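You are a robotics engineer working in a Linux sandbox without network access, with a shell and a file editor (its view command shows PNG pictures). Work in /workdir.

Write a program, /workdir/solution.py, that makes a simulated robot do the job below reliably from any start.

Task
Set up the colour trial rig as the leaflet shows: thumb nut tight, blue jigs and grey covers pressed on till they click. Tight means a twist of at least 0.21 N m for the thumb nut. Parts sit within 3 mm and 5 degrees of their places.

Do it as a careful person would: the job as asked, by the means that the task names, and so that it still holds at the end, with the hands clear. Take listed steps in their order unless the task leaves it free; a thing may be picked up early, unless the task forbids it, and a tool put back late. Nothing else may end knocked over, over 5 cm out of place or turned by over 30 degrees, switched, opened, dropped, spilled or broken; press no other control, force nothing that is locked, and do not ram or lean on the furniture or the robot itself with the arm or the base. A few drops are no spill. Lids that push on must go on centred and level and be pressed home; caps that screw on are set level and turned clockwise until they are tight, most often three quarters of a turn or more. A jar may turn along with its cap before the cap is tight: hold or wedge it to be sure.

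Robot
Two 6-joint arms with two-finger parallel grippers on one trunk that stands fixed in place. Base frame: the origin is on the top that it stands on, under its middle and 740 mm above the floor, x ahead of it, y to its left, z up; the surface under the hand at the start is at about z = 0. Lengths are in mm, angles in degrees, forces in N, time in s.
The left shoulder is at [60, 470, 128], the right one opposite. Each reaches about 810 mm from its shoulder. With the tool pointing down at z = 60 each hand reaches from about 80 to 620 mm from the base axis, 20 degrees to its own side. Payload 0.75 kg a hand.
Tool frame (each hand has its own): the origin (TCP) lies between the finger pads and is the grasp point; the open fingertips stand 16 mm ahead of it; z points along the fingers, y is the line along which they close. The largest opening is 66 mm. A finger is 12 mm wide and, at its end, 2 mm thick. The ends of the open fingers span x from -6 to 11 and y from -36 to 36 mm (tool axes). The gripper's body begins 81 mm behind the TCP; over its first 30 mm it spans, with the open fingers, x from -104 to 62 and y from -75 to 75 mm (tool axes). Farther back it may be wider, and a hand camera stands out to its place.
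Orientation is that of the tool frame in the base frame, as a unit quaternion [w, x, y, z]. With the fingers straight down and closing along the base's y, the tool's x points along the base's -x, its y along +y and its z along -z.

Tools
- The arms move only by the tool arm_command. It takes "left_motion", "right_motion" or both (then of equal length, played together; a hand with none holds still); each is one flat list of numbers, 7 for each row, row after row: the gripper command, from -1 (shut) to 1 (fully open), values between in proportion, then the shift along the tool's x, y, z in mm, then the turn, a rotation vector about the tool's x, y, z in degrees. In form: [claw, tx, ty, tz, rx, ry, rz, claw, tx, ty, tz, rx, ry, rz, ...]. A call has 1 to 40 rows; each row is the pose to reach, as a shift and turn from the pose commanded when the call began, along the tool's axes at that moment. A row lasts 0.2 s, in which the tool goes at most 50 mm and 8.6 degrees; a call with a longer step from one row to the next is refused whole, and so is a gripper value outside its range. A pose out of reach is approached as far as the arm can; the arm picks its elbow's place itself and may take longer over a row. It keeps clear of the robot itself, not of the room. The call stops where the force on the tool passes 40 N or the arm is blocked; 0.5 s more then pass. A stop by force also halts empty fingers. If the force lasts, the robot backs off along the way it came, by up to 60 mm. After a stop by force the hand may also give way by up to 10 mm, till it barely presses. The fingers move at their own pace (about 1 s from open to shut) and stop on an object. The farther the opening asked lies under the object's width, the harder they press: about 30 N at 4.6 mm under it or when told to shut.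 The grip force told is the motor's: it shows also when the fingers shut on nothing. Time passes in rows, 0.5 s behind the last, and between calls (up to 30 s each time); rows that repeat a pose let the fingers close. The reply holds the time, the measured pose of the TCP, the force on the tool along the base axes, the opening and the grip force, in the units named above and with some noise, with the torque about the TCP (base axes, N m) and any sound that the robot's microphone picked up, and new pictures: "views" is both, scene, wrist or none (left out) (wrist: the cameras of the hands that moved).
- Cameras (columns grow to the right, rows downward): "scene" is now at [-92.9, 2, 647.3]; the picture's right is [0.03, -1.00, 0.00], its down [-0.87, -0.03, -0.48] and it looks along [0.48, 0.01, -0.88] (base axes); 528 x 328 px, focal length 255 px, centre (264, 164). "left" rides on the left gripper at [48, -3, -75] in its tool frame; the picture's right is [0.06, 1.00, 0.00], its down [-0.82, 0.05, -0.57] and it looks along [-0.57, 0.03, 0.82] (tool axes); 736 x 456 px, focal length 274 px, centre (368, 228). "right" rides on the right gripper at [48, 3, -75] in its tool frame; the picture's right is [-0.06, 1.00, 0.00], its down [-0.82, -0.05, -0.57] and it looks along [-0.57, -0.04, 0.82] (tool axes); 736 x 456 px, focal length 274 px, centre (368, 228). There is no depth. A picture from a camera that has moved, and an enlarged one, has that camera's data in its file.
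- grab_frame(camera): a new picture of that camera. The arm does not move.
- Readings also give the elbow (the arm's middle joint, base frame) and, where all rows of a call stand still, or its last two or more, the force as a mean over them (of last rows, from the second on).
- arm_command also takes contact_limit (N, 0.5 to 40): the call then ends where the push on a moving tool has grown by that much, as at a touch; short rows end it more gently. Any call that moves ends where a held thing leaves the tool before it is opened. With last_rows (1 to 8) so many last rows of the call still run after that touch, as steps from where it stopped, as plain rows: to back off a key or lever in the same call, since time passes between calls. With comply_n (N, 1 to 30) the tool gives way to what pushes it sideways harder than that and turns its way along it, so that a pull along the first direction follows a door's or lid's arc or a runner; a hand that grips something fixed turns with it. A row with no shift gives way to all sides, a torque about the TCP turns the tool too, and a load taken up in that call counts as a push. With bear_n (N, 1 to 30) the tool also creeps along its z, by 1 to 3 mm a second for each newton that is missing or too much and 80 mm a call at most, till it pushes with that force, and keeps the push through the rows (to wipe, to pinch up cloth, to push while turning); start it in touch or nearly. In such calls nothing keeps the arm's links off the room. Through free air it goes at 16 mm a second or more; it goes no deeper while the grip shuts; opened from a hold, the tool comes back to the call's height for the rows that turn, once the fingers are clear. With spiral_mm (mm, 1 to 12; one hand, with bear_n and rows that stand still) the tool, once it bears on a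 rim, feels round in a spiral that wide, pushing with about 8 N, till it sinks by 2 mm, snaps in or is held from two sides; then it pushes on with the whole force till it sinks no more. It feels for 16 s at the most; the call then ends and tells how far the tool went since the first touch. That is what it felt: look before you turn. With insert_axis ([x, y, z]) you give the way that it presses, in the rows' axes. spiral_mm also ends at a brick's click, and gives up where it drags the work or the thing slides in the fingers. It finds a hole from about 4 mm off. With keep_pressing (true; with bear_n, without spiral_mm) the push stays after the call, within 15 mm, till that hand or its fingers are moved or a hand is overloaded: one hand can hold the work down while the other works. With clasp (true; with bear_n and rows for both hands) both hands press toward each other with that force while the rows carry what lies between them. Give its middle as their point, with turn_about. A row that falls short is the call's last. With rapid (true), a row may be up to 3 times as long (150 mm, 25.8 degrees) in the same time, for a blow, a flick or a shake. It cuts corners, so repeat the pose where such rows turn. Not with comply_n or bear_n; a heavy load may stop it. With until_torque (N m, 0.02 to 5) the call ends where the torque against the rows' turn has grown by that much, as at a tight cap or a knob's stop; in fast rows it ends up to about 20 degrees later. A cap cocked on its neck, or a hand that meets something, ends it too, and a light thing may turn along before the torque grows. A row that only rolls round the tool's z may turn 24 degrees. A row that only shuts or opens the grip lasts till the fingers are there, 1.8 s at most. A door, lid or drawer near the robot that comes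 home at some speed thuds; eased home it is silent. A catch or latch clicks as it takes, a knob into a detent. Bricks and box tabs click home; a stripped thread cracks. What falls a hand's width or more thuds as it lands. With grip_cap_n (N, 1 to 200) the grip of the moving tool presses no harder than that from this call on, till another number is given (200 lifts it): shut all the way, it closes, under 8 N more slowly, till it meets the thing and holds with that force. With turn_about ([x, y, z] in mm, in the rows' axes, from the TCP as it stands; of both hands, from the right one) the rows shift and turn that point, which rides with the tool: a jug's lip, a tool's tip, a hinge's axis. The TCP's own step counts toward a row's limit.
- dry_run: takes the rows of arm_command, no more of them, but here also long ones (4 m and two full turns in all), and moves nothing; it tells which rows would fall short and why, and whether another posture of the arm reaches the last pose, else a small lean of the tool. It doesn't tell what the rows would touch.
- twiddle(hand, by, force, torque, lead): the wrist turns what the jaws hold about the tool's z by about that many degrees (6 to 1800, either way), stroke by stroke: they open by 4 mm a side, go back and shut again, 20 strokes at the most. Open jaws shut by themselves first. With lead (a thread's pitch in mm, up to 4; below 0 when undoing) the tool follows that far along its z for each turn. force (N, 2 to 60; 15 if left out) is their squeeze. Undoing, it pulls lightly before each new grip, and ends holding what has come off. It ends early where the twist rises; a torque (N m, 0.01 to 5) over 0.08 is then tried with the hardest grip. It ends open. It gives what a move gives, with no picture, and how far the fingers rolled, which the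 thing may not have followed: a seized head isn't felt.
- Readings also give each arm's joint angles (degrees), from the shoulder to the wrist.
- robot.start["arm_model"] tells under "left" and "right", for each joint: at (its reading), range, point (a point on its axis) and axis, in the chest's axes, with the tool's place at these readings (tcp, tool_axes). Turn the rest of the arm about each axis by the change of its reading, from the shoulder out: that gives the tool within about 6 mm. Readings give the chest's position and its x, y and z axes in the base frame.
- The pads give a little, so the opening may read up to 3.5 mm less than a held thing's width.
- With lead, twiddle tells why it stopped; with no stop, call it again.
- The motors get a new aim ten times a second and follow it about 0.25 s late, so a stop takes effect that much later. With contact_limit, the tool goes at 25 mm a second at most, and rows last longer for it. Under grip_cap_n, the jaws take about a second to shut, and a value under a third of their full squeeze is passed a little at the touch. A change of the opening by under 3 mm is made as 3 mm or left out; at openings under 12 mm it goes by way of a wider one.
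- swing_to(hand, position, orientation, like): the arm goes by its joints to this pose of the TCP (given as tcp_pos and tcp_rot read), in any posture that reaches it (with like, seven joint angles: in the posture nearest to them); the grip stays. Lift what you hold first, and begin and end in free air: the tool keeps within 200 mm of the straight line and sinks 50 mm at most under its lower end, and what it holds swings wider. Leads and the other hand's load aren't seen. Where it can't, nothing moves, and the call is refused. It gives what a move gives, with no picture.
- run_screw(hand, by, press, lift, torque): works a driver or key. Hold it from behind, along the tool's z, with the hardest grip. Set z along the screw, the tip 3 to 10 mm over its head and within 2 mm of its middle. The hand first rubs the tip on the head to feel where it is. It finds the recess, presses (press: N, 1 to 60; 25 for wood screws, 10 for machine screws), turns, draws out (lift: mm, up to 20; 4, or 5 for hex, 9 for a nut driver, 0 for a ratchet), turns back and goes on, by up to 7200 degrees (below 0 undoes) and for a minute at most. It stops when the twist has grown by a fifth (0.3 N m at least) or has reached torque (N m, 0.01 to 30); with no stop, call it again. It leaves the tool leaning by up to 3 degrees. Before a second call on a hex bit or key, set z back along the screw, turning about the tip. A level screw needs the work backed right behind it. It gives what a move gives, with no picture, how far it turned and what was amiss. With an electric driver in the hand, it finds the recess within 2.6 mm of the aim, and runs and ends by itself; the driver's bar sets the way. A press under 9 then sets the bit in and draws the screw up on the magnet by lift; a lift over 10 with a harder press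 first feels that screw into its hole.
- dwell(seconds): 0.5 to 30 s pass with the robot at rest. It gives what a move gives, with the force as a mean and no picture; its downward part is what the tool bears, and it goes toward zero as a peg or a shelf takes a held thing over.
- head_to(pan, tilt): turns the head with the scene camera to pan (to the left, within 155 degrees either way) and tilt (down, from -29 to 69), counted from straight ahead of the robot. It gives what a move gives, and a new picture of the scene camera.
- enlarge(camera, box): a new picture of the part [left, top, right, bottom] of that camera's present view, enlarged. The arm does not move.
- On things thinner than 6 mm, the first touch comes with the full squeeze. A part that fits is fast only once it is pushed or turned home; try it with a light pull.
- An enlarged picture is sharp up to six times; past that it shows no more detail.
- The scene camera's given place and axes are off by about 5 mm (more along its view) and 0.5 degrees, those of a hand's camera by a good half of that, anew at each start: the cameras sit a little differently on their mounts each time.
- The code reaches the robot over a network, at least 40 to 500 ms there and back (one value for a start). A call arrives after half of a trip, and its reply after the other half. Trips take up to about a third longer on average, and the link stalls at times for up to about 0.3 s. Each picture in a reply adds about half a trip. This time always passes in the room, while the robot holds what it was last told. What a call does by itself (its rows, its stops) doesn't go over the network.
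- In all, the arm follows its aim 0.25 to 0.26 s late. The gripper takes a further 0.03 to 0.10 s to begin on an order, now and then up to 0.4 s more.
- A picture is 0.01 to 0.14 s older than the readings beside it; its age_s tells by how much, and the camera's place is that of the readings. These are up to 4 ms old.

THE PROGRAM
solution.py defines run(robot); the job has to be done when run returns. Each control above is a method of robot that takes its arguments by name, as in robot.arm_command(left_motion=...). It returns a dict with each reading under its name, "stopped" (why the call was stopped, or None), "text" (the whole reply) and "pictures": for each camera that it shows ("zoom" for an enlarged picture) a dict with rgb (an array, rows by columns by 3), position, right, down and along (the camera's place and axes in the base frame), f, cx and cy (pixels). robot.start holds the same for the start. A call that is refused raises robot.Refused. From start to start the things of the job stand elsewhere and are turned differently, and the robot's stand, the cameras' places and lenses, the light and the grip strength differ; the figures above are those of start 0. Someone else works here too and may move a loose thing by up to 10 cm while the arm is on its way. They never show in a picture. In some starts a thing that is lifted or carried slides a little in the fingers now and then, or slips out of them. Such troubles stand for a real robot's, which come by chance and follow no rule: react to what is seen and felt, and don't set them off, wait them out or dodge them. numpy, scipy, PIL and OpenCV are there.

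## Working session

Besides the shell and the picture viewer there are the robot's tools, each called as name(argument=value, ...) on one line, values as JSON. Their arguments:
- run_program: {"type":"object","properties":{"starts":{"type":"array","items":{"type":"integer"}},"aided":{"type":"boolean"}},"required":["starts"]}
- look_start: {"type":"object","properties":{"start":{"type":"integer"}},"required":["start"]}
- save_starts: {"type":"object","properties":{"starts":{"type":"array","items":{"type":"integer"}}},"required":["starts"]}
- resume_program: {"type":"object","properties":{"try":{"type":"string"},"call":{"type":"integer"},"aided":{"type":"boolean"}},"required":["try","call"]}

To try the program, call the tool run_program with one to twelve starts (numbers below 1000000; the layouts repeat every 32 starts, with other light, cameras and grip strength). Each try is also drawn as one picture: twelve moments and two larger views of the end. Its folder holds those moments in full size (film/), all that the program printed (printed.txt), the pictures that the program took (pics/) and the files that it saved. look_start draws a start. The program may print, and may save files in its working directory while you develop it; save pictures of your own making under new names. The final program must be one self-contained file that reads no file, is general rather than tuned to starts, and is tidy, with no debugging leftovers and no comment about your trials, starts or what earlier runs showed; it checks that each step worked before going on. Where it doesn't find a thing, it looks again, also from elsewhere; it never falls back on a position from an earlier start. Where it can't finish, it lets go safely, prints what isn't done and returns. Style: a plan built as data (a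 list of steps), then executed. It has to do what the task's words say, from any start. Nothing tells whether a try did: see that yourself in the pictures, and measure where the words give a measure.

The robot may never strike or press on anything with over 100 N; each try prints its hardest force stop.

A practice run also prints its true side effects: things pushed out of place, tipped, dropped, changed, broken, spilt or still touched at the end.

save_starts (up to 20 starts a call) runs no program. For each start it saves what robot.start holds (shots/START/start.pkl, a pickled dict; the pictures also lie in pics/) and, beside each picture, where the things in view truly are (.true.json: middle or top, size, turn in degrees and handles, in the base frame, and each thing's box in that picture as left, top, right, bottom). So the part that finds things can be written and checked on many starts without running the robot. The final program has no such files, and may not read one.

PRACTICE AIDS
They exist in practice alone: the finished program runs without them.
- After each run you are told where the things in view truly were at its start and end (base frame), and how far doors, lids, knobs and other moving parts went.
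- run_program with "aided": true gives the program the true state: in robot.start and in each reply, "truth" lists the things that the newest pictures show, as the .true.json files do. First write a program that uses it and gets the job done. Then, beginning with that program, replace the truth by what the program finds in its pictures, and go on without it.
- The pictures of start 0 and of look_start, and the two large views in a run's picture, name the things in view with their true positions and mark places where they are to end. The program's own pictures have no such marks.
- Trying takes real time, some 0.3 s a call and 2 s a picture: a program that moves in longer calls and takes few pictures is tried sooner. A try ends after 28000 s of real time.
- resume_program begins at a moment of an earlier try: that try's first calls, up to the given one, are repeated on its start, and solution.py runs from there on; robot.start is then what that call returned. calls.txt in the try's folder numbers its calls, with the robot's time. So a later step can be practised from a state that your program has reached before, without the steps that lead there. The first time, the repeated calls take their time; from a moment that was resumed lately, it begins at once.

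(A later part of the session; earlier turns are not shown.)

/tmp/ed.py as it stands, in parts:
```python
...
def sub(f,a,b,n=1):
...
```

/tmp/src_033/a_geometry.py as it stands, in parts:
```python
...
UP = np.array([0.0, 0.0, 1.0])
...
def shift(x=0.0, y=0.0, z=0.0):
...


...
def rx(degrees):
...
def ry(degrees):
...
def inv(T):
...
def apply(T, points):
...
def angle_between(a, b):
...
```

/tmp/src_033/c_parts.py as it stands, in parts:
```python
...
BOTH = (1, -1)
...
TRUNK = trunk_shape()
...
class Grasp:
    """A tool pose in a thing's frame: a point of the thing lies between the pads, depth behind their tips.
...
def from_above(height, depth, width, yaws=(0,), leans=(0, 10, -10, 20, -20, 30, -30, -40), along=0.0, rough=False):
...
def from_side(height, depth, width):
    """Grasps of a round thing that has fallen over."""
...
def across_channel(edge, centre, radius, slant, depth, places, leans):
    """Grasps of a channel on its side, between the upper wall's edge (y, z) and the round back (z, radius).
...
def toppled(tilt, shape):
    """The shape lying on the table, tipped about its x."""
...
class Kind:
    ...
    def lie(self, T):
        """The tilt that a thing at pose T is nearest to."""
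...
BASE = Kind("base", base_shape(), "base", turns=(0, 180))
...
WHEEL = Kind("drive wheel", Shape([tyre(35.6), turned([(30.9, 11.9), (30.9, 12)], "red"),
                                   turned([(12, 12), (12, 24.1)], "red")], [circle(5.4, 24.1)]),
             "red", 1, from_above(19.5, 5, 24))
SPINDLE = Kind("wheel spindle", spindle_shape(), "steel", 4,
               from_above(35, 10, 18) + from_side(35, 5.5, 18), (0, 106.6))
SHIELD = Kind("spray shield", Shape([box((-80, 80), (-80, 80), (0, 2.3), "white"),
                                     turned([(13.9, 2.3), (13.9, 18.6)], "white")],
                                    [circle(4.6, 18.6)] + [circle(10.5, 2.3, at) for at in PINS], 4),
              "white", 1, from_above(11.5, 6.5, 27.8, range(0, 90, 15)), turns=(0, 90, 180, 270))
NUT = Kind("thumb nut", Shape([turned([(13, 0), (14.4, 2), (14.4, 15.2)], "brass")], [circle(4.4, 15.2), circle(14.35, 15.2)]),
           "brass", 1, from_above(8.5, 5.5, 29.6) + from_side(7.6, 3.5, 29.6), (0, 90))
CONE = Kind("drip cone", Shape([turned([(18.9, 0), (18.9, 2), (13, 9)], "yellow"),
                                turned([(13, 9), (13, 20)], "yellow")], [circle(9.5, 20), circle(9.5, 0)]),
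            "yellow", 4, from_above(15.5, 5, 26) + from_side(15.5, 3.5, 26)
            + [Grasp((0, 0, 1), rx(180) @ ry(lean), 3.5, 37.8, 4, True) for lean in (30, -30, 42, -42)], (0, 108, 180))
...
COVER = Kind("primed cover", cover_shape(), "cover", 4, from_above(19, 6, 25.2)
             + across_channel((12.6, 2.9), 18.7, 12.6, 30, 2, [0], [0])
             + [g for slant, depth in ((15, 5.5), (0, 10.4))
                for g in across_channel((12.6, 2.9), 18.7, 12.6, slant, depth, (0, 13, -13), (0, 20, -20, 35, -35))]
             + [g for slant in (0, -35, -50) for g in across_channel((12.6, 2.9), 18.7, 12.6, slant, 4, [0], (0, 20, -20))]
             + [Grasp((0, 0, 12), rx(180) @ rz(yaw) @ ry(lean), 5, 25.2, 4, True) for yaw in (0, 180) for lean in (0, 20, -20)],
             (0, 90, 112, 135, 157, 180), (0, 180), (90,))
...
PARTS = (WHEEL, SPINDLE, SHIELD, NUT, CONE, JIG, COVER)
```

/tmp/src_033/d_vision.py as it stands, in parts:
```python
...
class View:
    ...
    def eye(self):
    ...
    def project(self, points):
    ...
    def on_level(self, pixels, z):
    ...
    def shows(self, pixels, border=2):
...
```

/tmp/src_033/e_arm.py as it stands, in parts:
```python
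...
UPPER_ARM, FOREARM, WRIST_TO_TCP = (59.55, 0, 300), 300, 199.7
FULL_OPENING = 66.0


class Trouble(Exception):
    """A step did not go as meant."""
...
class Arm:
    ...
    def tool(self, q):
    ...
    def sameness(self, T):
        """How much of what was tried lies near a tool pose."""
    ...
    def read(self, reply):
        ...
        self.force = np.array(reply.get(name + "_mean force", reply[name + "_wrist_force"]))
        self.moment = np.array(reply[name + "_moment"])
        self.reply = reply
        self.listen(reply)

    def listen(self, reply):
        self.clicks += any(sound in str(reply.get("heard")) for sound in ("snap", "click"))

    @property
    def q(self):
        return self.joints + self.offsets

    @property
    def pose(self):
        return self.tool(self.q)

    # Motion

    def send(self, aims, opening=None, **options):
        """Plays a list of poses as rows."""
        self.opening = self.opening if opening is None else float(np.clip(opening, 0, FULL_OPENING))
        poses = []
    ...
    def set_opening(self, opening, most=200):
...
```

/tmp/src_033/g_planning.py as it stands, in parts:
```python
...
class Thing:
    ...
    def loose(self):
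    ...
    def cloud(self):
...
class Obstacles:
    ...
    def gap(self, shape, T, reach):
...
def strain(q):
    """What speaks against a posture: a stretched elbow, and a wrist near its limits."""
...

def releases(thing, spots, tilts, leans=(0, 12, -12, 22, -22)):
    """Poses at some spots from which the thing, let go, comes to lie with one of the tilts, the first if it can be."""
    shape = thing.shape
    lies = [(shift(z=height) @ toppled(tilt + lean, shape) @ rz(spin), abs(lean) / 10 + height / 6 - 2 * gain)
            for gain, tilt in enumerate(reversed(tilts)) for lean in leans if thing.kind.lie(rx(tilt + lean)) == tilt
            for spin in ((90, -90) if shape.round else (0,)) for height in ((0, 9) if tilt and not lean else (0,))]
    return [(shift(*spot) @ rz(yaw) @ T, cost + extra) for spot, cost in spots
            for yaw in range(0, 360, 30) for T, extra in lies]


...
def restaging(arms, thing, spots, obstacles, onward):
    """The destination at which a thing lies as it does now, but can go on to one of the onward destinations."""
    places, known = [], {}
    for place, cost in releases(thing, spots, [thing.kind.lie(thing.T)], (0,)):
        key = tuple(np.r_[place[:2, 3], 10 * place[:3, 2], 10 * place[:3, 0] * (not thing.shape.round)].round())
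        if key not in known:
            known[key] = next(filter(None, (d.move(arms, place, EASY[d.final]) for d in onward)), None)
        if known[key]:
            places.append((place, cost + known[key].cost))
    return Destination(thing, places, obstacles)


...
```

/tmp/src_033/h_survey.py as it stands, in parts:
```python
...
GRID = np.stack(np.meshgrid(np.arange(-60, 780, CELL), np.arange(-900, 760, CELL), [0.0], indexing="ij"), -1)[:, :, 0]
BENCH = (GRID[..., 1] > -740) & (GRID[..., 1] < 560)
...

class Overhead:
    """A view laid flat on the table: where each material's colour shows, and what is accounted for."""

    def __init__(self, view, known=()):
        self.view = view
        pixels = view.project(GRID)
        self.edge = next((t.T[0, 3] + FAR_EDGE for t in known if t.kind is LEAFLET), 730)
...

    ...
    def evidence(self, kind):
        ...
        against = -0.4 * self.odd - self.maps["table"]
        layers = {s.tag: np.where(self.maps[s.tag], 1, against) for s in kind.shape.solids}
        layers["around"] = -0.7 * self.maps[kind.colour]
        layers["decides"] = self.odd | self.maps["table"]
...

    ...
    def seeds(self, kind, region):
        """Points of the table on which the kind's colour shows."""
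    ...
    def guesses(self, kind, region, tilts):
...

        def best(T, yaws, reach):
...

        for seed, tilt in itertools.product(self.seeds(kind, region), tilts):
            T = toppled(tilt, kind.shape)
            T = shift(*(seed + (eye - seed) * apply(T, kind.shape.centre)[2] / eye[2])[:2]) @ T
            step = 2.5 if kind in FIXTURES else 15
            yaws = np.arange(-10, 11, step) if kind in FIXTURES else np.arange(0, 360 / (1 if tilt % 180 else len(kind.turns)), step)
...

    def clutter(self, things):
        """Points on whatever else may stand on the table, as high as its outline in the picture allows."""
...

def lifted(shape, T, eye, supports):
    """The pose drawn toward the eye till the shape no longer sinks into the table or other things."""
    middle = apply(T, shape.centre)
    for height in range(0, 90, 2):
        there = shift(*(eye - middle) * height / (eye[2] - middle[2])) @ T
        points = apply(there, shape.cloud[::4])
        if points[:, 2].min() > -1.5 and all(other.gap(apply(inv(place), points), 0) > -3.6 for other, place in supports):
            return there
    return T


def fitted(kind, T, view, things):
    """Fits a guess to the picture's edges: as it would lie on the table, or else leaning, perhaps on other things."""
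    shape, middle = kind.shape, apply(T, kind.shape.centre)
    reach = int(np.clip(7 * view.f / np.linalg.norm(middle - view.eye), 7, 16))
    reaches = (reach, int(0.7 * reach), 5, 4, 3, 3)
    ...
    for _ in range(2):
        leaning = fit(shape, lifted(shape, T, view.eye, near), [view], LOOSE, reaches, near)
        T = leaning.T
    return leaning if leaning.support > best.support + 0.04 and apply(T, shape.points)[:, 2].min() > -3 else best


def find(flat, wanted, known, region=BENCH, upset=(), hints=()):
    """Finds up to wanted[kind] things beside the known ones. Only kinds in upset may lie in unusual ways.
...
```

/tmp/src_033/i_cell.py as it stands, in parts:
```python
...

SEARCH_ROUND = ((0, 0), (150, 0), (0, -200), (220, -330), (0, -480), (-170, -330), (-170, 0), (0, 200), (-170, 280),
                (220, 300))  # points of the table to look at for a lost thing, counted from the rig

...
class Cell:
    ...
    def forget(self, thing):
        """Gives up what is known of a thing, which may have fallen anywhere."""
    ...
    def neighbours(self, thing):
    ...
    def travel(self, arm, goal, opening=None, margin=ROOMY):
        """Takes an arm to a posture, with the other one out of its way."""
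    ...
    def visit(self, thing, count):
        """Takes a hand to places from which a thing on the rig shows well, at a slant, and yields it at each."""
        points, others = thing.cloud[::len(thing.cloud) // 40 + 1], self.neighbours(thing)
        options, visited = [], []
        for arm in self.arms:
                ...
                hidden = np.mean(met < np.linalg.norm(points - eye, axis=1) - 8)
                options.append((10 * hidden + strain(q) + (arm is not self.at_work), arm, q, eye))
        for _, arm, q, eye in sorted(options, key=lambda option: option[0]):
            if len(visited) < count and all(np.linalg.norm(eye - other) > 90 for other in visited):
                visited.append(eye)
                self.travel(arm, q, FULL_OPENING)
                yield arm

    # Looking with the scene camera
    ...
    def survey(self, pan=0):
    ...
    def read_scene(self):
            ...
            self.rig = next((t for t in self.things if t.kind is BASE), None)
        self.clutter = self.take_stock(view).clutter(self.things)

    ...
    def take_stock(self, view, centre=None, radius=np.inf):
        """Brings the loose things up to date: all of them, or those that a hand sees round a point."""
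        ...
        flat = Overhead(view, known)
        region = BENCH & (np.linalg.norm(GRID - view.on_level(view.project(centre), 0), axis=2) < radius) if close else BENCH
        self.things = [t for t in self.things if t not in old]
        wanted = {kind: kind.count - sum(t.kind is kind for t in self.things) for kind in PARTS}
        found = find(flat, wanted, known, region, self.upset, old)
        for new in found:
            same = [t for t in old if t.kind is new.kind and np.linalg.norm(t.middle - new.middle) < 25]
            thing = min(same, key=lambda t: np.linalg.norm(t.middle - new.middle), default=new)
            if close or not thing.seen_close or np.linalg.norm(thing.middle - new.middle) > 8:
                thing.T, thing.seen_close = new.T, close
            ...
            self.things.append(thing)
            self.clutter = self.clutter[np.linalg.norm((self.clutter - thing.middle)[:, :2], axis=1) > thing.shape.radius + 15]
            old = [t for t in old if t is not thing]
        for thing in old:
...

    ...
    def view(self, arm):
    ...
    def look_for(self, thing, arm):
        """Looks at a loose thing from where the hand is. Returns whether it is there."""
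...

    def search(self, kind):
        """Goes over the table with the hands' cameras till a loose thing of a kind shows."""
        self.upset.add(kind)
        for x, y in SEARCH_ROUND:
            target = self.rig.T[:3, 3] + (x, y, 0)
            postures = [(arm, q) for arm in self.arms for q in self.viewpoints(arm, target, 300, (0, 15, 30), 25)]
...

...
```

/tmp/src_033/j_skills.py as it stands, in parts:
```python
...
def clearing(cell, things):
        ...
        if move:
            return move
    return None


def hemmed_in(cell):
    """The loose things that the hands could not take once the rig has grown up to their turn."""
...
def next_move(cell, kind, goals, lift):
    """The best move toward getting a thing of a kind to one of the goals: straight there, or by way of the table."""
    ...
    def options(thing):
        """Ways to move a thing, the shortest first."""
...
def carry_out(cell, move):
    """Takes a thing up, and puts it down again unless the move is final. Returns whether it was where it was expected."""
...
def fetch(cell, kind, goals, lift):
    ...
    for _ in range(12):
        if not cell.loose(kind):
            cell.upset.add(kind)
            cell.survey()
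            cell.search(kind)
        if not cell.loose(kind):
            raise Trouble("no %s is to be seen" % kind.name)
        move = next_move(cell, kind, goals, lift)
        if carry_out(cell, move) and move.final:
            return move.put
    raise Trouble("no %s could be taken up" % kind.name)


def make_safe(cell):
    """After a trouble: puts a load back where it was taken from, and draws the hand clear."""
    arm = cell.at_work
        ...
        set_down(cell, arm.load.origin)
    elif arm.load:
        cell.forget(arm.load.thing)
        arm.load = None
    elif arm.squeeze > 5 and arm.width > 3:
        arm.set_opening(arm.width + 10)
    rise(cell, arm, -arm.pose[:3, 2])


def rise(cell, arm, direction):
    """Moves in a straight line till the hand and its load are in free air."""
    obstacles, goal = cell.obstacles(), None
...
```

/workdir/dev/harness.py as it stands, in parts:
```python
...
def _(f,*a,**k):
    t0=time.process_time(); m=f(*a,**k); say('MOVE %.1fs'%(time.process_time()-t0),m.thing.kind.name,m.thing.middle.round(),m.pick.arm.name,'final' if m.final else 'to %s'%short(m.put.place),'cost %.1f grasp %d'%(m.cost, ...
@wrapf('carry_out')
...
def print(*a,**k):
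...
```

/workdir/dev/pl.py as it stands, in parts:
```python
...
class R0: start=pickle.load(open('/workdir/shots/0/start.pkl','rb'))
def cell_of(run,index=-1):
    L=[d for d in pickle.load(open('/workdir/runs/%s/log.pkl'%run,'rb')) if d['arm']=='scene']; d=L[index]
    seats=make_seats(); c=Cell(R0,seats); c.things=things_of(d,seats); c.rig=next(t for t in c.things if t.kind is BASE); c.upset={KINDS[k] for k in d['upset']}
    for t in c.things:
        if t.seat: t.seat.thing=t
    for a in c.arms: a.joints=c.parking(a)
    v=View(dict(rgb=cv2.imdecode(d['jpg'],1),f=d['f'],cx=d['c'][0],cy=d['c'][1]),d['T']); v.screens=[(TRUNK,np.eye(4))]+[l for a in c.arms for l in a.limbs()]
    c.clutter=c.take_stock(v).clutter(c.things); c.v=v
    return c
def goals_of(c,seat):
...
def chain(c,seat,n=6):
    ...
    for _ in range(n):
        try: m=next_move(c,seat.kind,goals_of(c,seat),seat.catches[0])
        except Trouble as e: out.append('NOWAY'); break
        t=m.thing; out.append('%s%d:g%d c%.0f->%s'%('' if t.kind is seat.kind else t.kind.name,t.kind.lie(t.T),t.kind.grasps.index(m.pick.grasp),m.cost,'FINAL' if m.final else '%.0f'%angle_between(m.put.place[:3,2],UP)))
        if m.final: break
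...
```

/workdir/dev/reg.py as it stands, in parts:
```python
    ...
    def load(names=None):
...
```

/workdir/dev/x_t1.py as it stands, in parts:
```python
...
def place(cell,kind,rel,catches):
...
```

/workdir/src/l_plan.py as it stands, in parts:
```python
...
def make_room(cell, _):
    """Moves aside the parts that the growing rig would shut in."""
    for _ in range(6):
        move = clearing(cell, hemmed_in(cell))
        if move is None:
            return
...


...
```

```bash
cd /workdir; cat > /tmp/a.py <<'E'
import sys; sys.path.insert(0,'/tmp')
from ed import sub
# ---- parts
sub('c_parts.py','''             "red", 1, from_above(19.5, 5, 24))''','''             "red", 1, from_above(19.5, 5, 24) + from_side(19.5, 2.5, 24)
             + [Grasp((way * 26, 0, 6), rx(180) @ ry(way * lean), 3, 57, 4, True) for lean in (40, 48) for way in BOTH],
             (0, 90, 180))''')
sub('c_parts.py','''             + across_channel((12.6, 2.9), 18.7, 12.6, 30, 2, [0], [0])
             + [g for slant, depth in ((15, 5.5), (0, 10.4))
                for g in across_channel((12.6, 2.9), 18.7, 12.6, slant, depth, (0, 13, -13), (0, 20, -20, 35, -35))]
             + [g for slant in (0, -35, -50) for g in across_channel((12.6, 2.9), 18.7, 12.6, slant, 4, [0], (0, 20, -20))]
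''','''             + [g for slant in (30, 8) for g in across_channel((12.6, 2.9), 18.7, 12.6, slant, 2, [0], [0])]
             + [g for slant, depth in ((15, 5.5), (0, 10.4))
                for g in across_channel((12.6, 2.9), 18.7, 12.6, slant, depth, (0, 13, -13), (0, 20, -20, 35, -35))]
             + [g for slant in (2, -35, -50) for g in across_channel((12.6, 2.9), 18.7, 12.6, slant, 3.5, [0], (0, 20, -20))]
''')
# ---- planning
sub('g_planning.py','''def releases(thing, spots, tilts, leans=(0, 12, -12, 22, -22)):''','''LETTING_GO = ((0, 0), (0, 9), (12, 0), (-12, 0), (22, 0), (-22, 0), (27, 3), (-27, 3))  # lean, and height over the table


def releases(thing, spots, tilts, ways=LETTING_GO):''')
sub('g_planning.py','''abs(lean) / 10 + height / 6 - 2 * gain)
            for gain, tilt in enumerate(reversed(tilts)) for lean in leans if thing.kind.lie(rx(tilt + lean)) == tilt
            for spin in ((90, -90) if shape.round else (0,)) for height in ((0, 9) if tilt and not lean else (0,))]
''','''abs(lean) / 10 + height ** 0.5 - 2.5 * gain)
            for gain, tilt in enumerate(reversed(tilts)) for lean, height in ways
            if thing.kind.lie(rx(tilt + lean)) == tilt for spin in ((90, -90) if shape.round else (0,))]
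''')
sub('g_planning.py','[thing.kind.lie(thing.T)], (0,)):','[thing.kind.lie(thing.T)], LETTING_GO[:1]):')
sub('g_planning.py','''    @property
    def middle(self):''','''    @property
    def doubtful(self):
        return self.loose and not self.seen_close and self.merit < 0.75

    @property
    def middle(self):''')
# ---- survey
sub('h_survey.py','''class Overhead:
    """A view laid''','''class Ground:
    """What a loose thing may lie on: the table, the top of the base, or the shield once it is in place."""

    def __init__(self, things):
        plates = [t for t in things if t.kind is BASE or (t.kind is SHIELD and t.seat)]
        self.plates = [(inv(t.T), t.shape.solids[0].high[0], apply(t.T, t.shape.solids[0].high)[2]) for t in plates]

    def under(self, points, margin):
        """The height of the ground under each point; the plates count as wider by the margin."""
        return np.max([top * (np.abs(apply(back, points)[..., :2]).max(-1) < half + margin)
                       for back, half, top in self.plates] or [np.zeros(np.shape(points)[:-1])], 0)

    def depth(self, points):
        """How far the deepest of some points lies in the ground."""
        return (self.under(points, -3) - points[:, 2]).max()

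    def along(self, eye, seed, height):
        """Where on the ground a thing can lie whose middle, of that height, shows in front of a point of the table."""
        spots = [seed + (eye - seed) * (level + height) / eye[2] - height * UP for level in [0] + [p[2] for p in self.plates]]
        return [spot for spot in spots if self.under(spot, -10) - 1 < spot[2] < self.under(spot, 5) + 1]


class Overhead:
    """A view laid''')
sub('h_survey.py','''        self.view = view
        pixels''','''        self.view, self.ground = view, Ground(known)
        pixels''')
sub('h_survey.py','''        for seed, tilt in itertools.product(self.seeds(kind, region), tilts):
            T = toppled(tilt, kind.shape)
            T = shift(*(seed + (eye - seed) * apply(T, kind.shape.centre)[2] / eye[2])[:2]) @ T
''','''        lies = [(tilt, toppled(tilt, kind.shape)) for tilt in tilts]
        starts = [(tilt, shift(*spot) @ T) for seed in self.seeds(kind, region) for tilt, T in lies
                  for spot in self.ground.along(eye, seed, apply(T, kind.shape.centre)[2])]
        for tilt, T in starts:
''')
sub('h_survey.py','''        layers = {s.tag: np.where(self.maps[s.tag], 1, against) for s in kind.shape.solids}
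''','''        layers = {s.tag: np.where(self.maps[s.tag], 1, against / (2 if s.tag == "steel" else 1)) for s in kind.shape.solids}
''')
sub('h_survey.py','''def lifted(shape, T, eye, supports):
    """The pose drawn toward the eye till the shape no longer sinks into the table or other things."""
    middle = apply(T, shape.centre)
    for height in range(0, 90, 2):
        there = shift(*(eye - middle) * height / (eye[2] - middle[2])) @ T
        points = apply(there, shape.cloud[::4])
        if points[:, 2].min() > -1.5 and all(other.gap(apply(inv(place), points), 0) > -3.6 for other, place in supports):
            return there
    return T
''','''def nearer(shape, T, eye, height):
    """The pose drawn toward the eye, till it lies so much higher."""
    way = eye - apply(T, shape.centre)
    return shift(*way * height / way[2]) @ T


def lifted(shape, T, eye, ground, supports):
    """The pose drawn toward the eye till the shape no longer sinks into the ground or other things."""
    for height in range(0, 90, 2):
        there = nearer(shape, T, eye, height)
        points = apply(there, shape.cloud[::4])
        if ground.depth(points) < 1.5 and all(other.gap(apply(inv(place), points), 0) > -3.6 for other, place in supports):
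            return there
    return T
''')
sub('h_survey.py','''    """Fits a guess to the picture's edges: as it would lie on the table, or else leaning, perhaps on other things."""
    shape, middle = kind.shape, apply(T, kind.shape.centre)
''','''    """Fits a guess to the picture's edges: as it would lie on the ground, or else leaning, perhaps on other things."""
    shape, middle, ground = kind.shape, apply(T, kind.shape.centre), Ground(things)
''')
sub('h_survey.py','''lifted(shape, T, view.eye, near)''','''lifted(shape, T, view.eye, ground, near)''')
sub('h_survey.py','''    return leaning if leaning.support > best.support + 0.04 and apply(T, shape.points)[:, 2].min() > -3 else best
''','''    depth = ground.depth(apply(T, shape.cloud))
    leaning.T = nearer(shape, T, view.eye, max(depth, 0))
    return leaning if leaning.support > best.support + 0.04 and depth < 3 else best
''')
# ---- cell
sub('i_cell.py','''(-170, 280),
                (220, 300))''','''(-170, 280),
                (220, 300), (0, 520), (0, -680))''')
sub('i_cell.py','''        """Takes a hand to places from which a thing on the rig shows well, at a slant, and yields it at each."""
        points, others = thing.cloud[::len(thing.cloud) // 40 + 1], self.neighbours(thing)
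''','''        """Takes a hand to places from which a thing shows well, at a slant, and yields it at each."""
        points, others = thing.cloud[::len(thing.cloud) // 40 + 1], self.neighbours(thing) + [(TRUNK, np.eye(4))]
''')
sub('i_cell.py','''                options.append((10 * hidden + strain(q) + (arm is not self.at_work), arm, q, eye))
''','''                cost = 10 * hidden + strain(q) + (arm is not self.at_work) + 3 * arm.sameness(arm.tool(q))
                options.append((cost, arm, q, eye))
''')
sub('i_cell.py','''                self.travel(arm, q, FULL_OPENING)
                yield arm
''','''                arm.tried.append(arm.tool(q))
                self.travel(arm, q, FULL_OPENING)
                yield arm
''')
sub('i_cell.py','''self.take_stock(view).clutter(self.things)''','''self.take_stock(view).clutter([t for t in self.things if not t.doubtful])''')
sub('i_cell.py','''        region = BENCH & (np.linalg.norm(GRID - view.on_level(view.project(centre), 0), axis=2) < radius) if close else BENCH
''','''        region = np.linalg.norm(GRID - view.on_level(view.project(centre), 0), axis=2) < radius if close else BENCH
''')
sub('i_cell.py','''        found = find(flat, wanted, known, region, self.upset, old)
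''','''        found = find(flat, wanted, known, region, self.upset, old)
        if not close:
            astray = {kind: wanted[kind] - sum(t.kind is kind for t in found) for kind in PARTS if kind in self.upset}
            found += find(flat, astray, known + found, ~BENCH, self.upset)
''')
sub('i_cell.py','''            self.clutter = self.clutter[np.linalg.norm((self.clutter - thing.middle)[:, :2], axis=1) > thing.shape.radius + 15]
''','''            if not thing.doubtful:
                self.clutter = self.clutter[np.hypot(*(self.clutter - thing.middle).T[:2]) > thing.shape.radius + 15]
''')
sub('i_cell.py','''    def search(self, kind):
        """Goes over the table with the hands' cameras till a loose thing of a kind shows."""
        self.upset.add(kind)
        for x, y in SEARCH_ROUND:
''','''    def examine(self, things):
        """Takes a hand's camera to each of some loose things, and forgets those that it does not find."""
        for thing in things:
            if thing in self.things and not any(self.look_for(thing, arm) or thing not in self.things
                                                for arm in self.visit(thing, 2)):
                self.forget(thing)

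    def examine_doubtful(self):
        self.examine([t for t in self.things if t.doubtful])

    def search(self, kind):
        """Looks for a loose thing of a kind: with the scene camera, and then all over the table with the hands'."""
        self.upset.add(kind)
        self.survey()
        self.examine_doubtful()
        for x, y in SEARCH_ROUND:
''')
sub('j_skills.py','''        if not cell.loose(kind):
            cell.upset.add(kind)
            cell.survey()
            cell.search(kind)
        if not cell.loose(kind):
            raise Trouble("no %s is to be seen" % kind.name)
        move = next_move(cell, kind, goals, lift)
        if carry_out(cell, move) and move.final:
''','''        cell.examine_doubtful()
        if not cell.loose(kind):
            cell.search(kind)
        if not cell.loose(kind):
            raise Trouble("no %s is to be seen" % kind.name)
        move = next_move(cell, kind, goals, lift)
        if move is None:
            cell.examine(cell.loose(kind))
            move = next_move(cell, kind, goals, lift)
        if move is None:
            raise Trouble("no way to take a %s" % kind.name)
        if carry_out(cell, move) and move.final:
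''')
sub('j_skills.py','''            return move
    raise Trouble("no way to take a %s" % kind.name)


def close_in''','''            return move
    return None


def close_in''')
sub('j_skills.py','''    elif arm.load:
        cell.forget(arm.load.thing)
        arm.load = None
    elif arm.squeeze > 5 and arm.width > 3:
        arm.set_opening(arm.width + 10)
''','''    elif arm.load:
        if arm.width > THINNEST:
            rise(cell, arm, UP)
            cell.travel(arm, arm.load.origin.loaded)
            arm.set_opening(arm.load.origin.opening)
        cell.forget(arm.load.thing)
        arm.load = None
    elif arm.squeeze > 5:
        arm.set_opening(arm.width + 10)
''')
sub('j_skills.py','''    """After a trouble: puts a load back where it was taken from, and draws the hand clear."""''','''    """After a trouble: puts a load back where it was taken from, even one held by an edge, and draws the hand clear."""''')
sub('e_arm.py','FULL_OPENING = 66.0\n','FULL_OPENING, THINNEST = 66.0, 0.25\n')
sub('l_plan.py','''    for _ in range(6):
        move = clearing''','''    for _ in range(6):
        cell.examine_doubtful()
        move = clearing''')
E
python3 /tmp/a.py; sed -i "s/m=f(\*a,\*\*k); say('MOVE/m=f(*a,**k); say('MOVE none') if m is None else say('MOVE/" dev/harness.py; python3 - <<'E'
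s=open('/workdir/dev/pl.py').read()
s=s.replace("""        try: m=next_move(c,seat.kind,goals_of(c,seat),seat.catches[0])
        except Trouble as e: out.append('NOWAY'); break
""","""        m=next_move(c,seat.kind,goals_of(c,seat),seat.catches[0])
        if m is None: out.append('NOWAY'); break
""").replace("def cell_of(run,index=-1):","def cell_of(run,index=-1,drop=None):").replace("d=L[index]","d=L[index] if index<50 else next(x for x in L if x['call']==index)").replace("    for t in c.things:\n        if t.seat","    c.things=[t for t in c.things if not(t.loose and t.kind is drop)]\n    for t in c.things:\n        if t.seat").replace("clutter(c.things)","clutter([t for t in c.things if not t.doubtful])")
open('/workdir/dev/pl.py','w').write(s)
E
cat > /tmp/a.py <<'E'
import sys; sys.path.insert(0,'/workdir/dev')
from pl import *
for run,i,k in (('033_start10',457,NUT),('033_start12',82,WHEEL),('033_start1',-1,COVER),('033_start14',702,CONE),('033_start11',-1,SPINDLE),('033_start11',160,SPINDLE)):
    t0=time.process_time(); c=cell_of(run,i,k); print(run,'%.0fs'%(time.process_time()-t0),*['%s t%d %.2f;'%(t.middle.round(),angle_between(t.T[:3,2],UP),t.merit) for t in c.loose(k)])
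    seat=next(s for s in c.seats if not s.thing); print('   ',seat.name, chain(c,seat),flush=True)
E
timeout 570 python3 /tmp/a.py; grep -hoE "w 0\.[0-9]" runs/03*/trace.txt | sort | uniq -c
```

```text
033_start10 7s [382. -60.  72.] t89 0.93;
    thumb nut NOWAY  2s
033_start12 9s [312. 197.  12.] t0 0.74;
    drive wheel 0:g6 c4->FINAL  0s
033_start1 14s [ 254. -180.   16.] t0 0.90;
    far right cover 0:g2 c3->FINAL  0s
033_start14 10s [ 419. -187.   66.] t0 0.98;
    near right cone 0:g0 c0->FINAL  0s
033_start11 10s [263. 551.  19.] t98 0.74;
    near right spindle 106:g9 c11->12 | 0:g2 c1->FINAL  1s
033_start11 15s [178. 338.  40.] t0 0.85; [223. 427.  40.] t0 0.84; [617. 332.  40.] t0 0.78;
    far left spindle 0:g0 c0->FINAL  0s
    236 w 0.0
      1 w 0.1
      1 w 0.2
      2 w 0.4
```

```bash
cd /workdir; ls; wc -l src/*; cat dev/pl.py; cat /tmp/a.py; cat dev/x_drop.py
```

```text
dev
pics
runs
shots
solution.py
src
start0
    96 src/a_geometry.py
   108 src/b_shapes.py
   181 src/c_parts.py
   194 src/d_vision.py
   251 src/e_arm.py
    86 src/f_calibration.py
   300 src/g_planning.py
   281 src/h_survey.py
   255 src/i_cell.py
   204 src/j_skills.py
   287 src/k_assembly.py
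    97 src/l_plan.py
  2340 total
import sys; sys.path.insert(0,'/workdir/dev')
from n1 import *
class R0: start=pickle.load(open('/workdir/shots/0/start.pkl','rb'))
def cell_of(run,index=-1,drop=None):
    L=[d for d in pickle.load(open('/workdir/runs/%s/log.pkl'%run,'rb')) if d['arm']=='scene']; d=L[index] if index<50 else next(x for x in L if x['call']==index)
    seats=make_seats(); c=Cell(R0,seats); c.things=things_of(d,seats); c.rig=next(t for t in c.things if t.kind is BASE); c.upset={KINDS[k] for k in d['upset']}
    c.things=[t for t in c.things if not(t.loose and t.kind is drop)]
    for t in c.things:
        if t.seat: t.seat.thing=t
    for a in c.arms: a.joints=c.parking(a)
    v=View(dict(rgb=cv2.imdecode(d['jpg'],1),f=d['f'],cx=d['c'][0],cy=d['c'][1]),d['T']); v.screens=[(TRUNK,np.eye(4))]+[l for a in c.arms for l in a.limbs()]
    c.clutter=c.take_stock(v).clutter([t for t in c.things if not t.doubtful]); c.v=v
    return c
def goals_of(c,seat):
    goal=c.rig.T@seat.T
    return [(goal @ rz(yaw), abs(yaw) / 180) for yaw in range(-180, 180, 15)] if seat.kind is JIG else alike(seat.kind, goal)
def chain(c,seat,n=6):
    out=[]; t0=time.process_time()
    for _ in range(n):
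        m=next_move(c,seat.kind,goals_of(c,seat),seat.catches[0])
        if m is None: out.append('NOWAY'); break
        t=m.thing; out.append('%s%d:g%d c%.0f->%s'%('' if t.kind is seat.kind else t.kind.name,t.kind.lie(t.T),t.kind.grasps.index(m.pick.grasp),m.cost,'FINAL' if m.final else '%.0f'%angle_between(m.put.place[:3,2],UP)))
        if m.final: break
        P=m.put.place; lie=t.kind.lie(P); level=min((rx(lie)@rz(y) for y in t.kind.turns),key=lambda R:angle_between(R[2,:3],P[2,:3]))
        P=about(apply(P,t.shape.centre),swing(P[:3,:3]@level[2,:3],UP))@P; t.T=shift(z=-apply(P,t.shape.points)[:,2].min())@P
    return ' | '.join(out)+'  %.0fs'%(time.process_time()-t0)
import sys; sys.path.insert(0,'/workdir/dev')
from pl import *
for run,i,k in (('033_start10',457,NUT),('033_start12',82,WHEEL),('033_start1',-1,COVER),('033_start14',702,CONE),('033_start11',-1,SPINDLE),('033_start11',160,SPINDLE)):
    t0=time.process_time(); c=cell_of(run,i,k); print(run,'%.0fs'%(time.process_time()-t0),*['%s t%d %.2f;'%(t.middle.round(),angle_between(t.T[:3,2],UP),t.merit) for t in c.loose(k)])
    seat=next(s for s in c.seats if not s.thing); print('   ',seat.name, chain(c,seat),flush=True)
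RNG=[None]; ARMED=[None]; SEEN=set()
put_on1=put_on
def put_on(cell,seat):
    if RNG[0] is None: RNG[0]=np.random.default_rng(int(abs(cell.rig.T[:2,3].sum())*1000))
    if seat.name not in SEEN:
        SEEN.add(seat.name); ARMED[0]=(seat.kind,) if RNG[0].random()<(1 if seat.kind.count==1 else 0.6) else None
    put_on1(cell,seat)
@wrapm(Arm,'follow')
def _(f,s,path,*a,**k):
    if ARMED[0] and s.load and len(path)>8 and k.get('free',True) and (s.load.thing.kind is not COVER or RNG[0].random()<0.6):
        ARMED[0]=None; n=int(RNG[0].integers(2,min(len(path)-4,16)))
        f(s,path[:n],*a,**k); say('INJECT',s.load.thing.kind.name,short(s.pose@s.load.grip))
        s.set_opening(s.width+12); s.set_opening(0); s.lose_track(5); raise Stopped('injected drop')
    return f(s,path,*a,**k)
```

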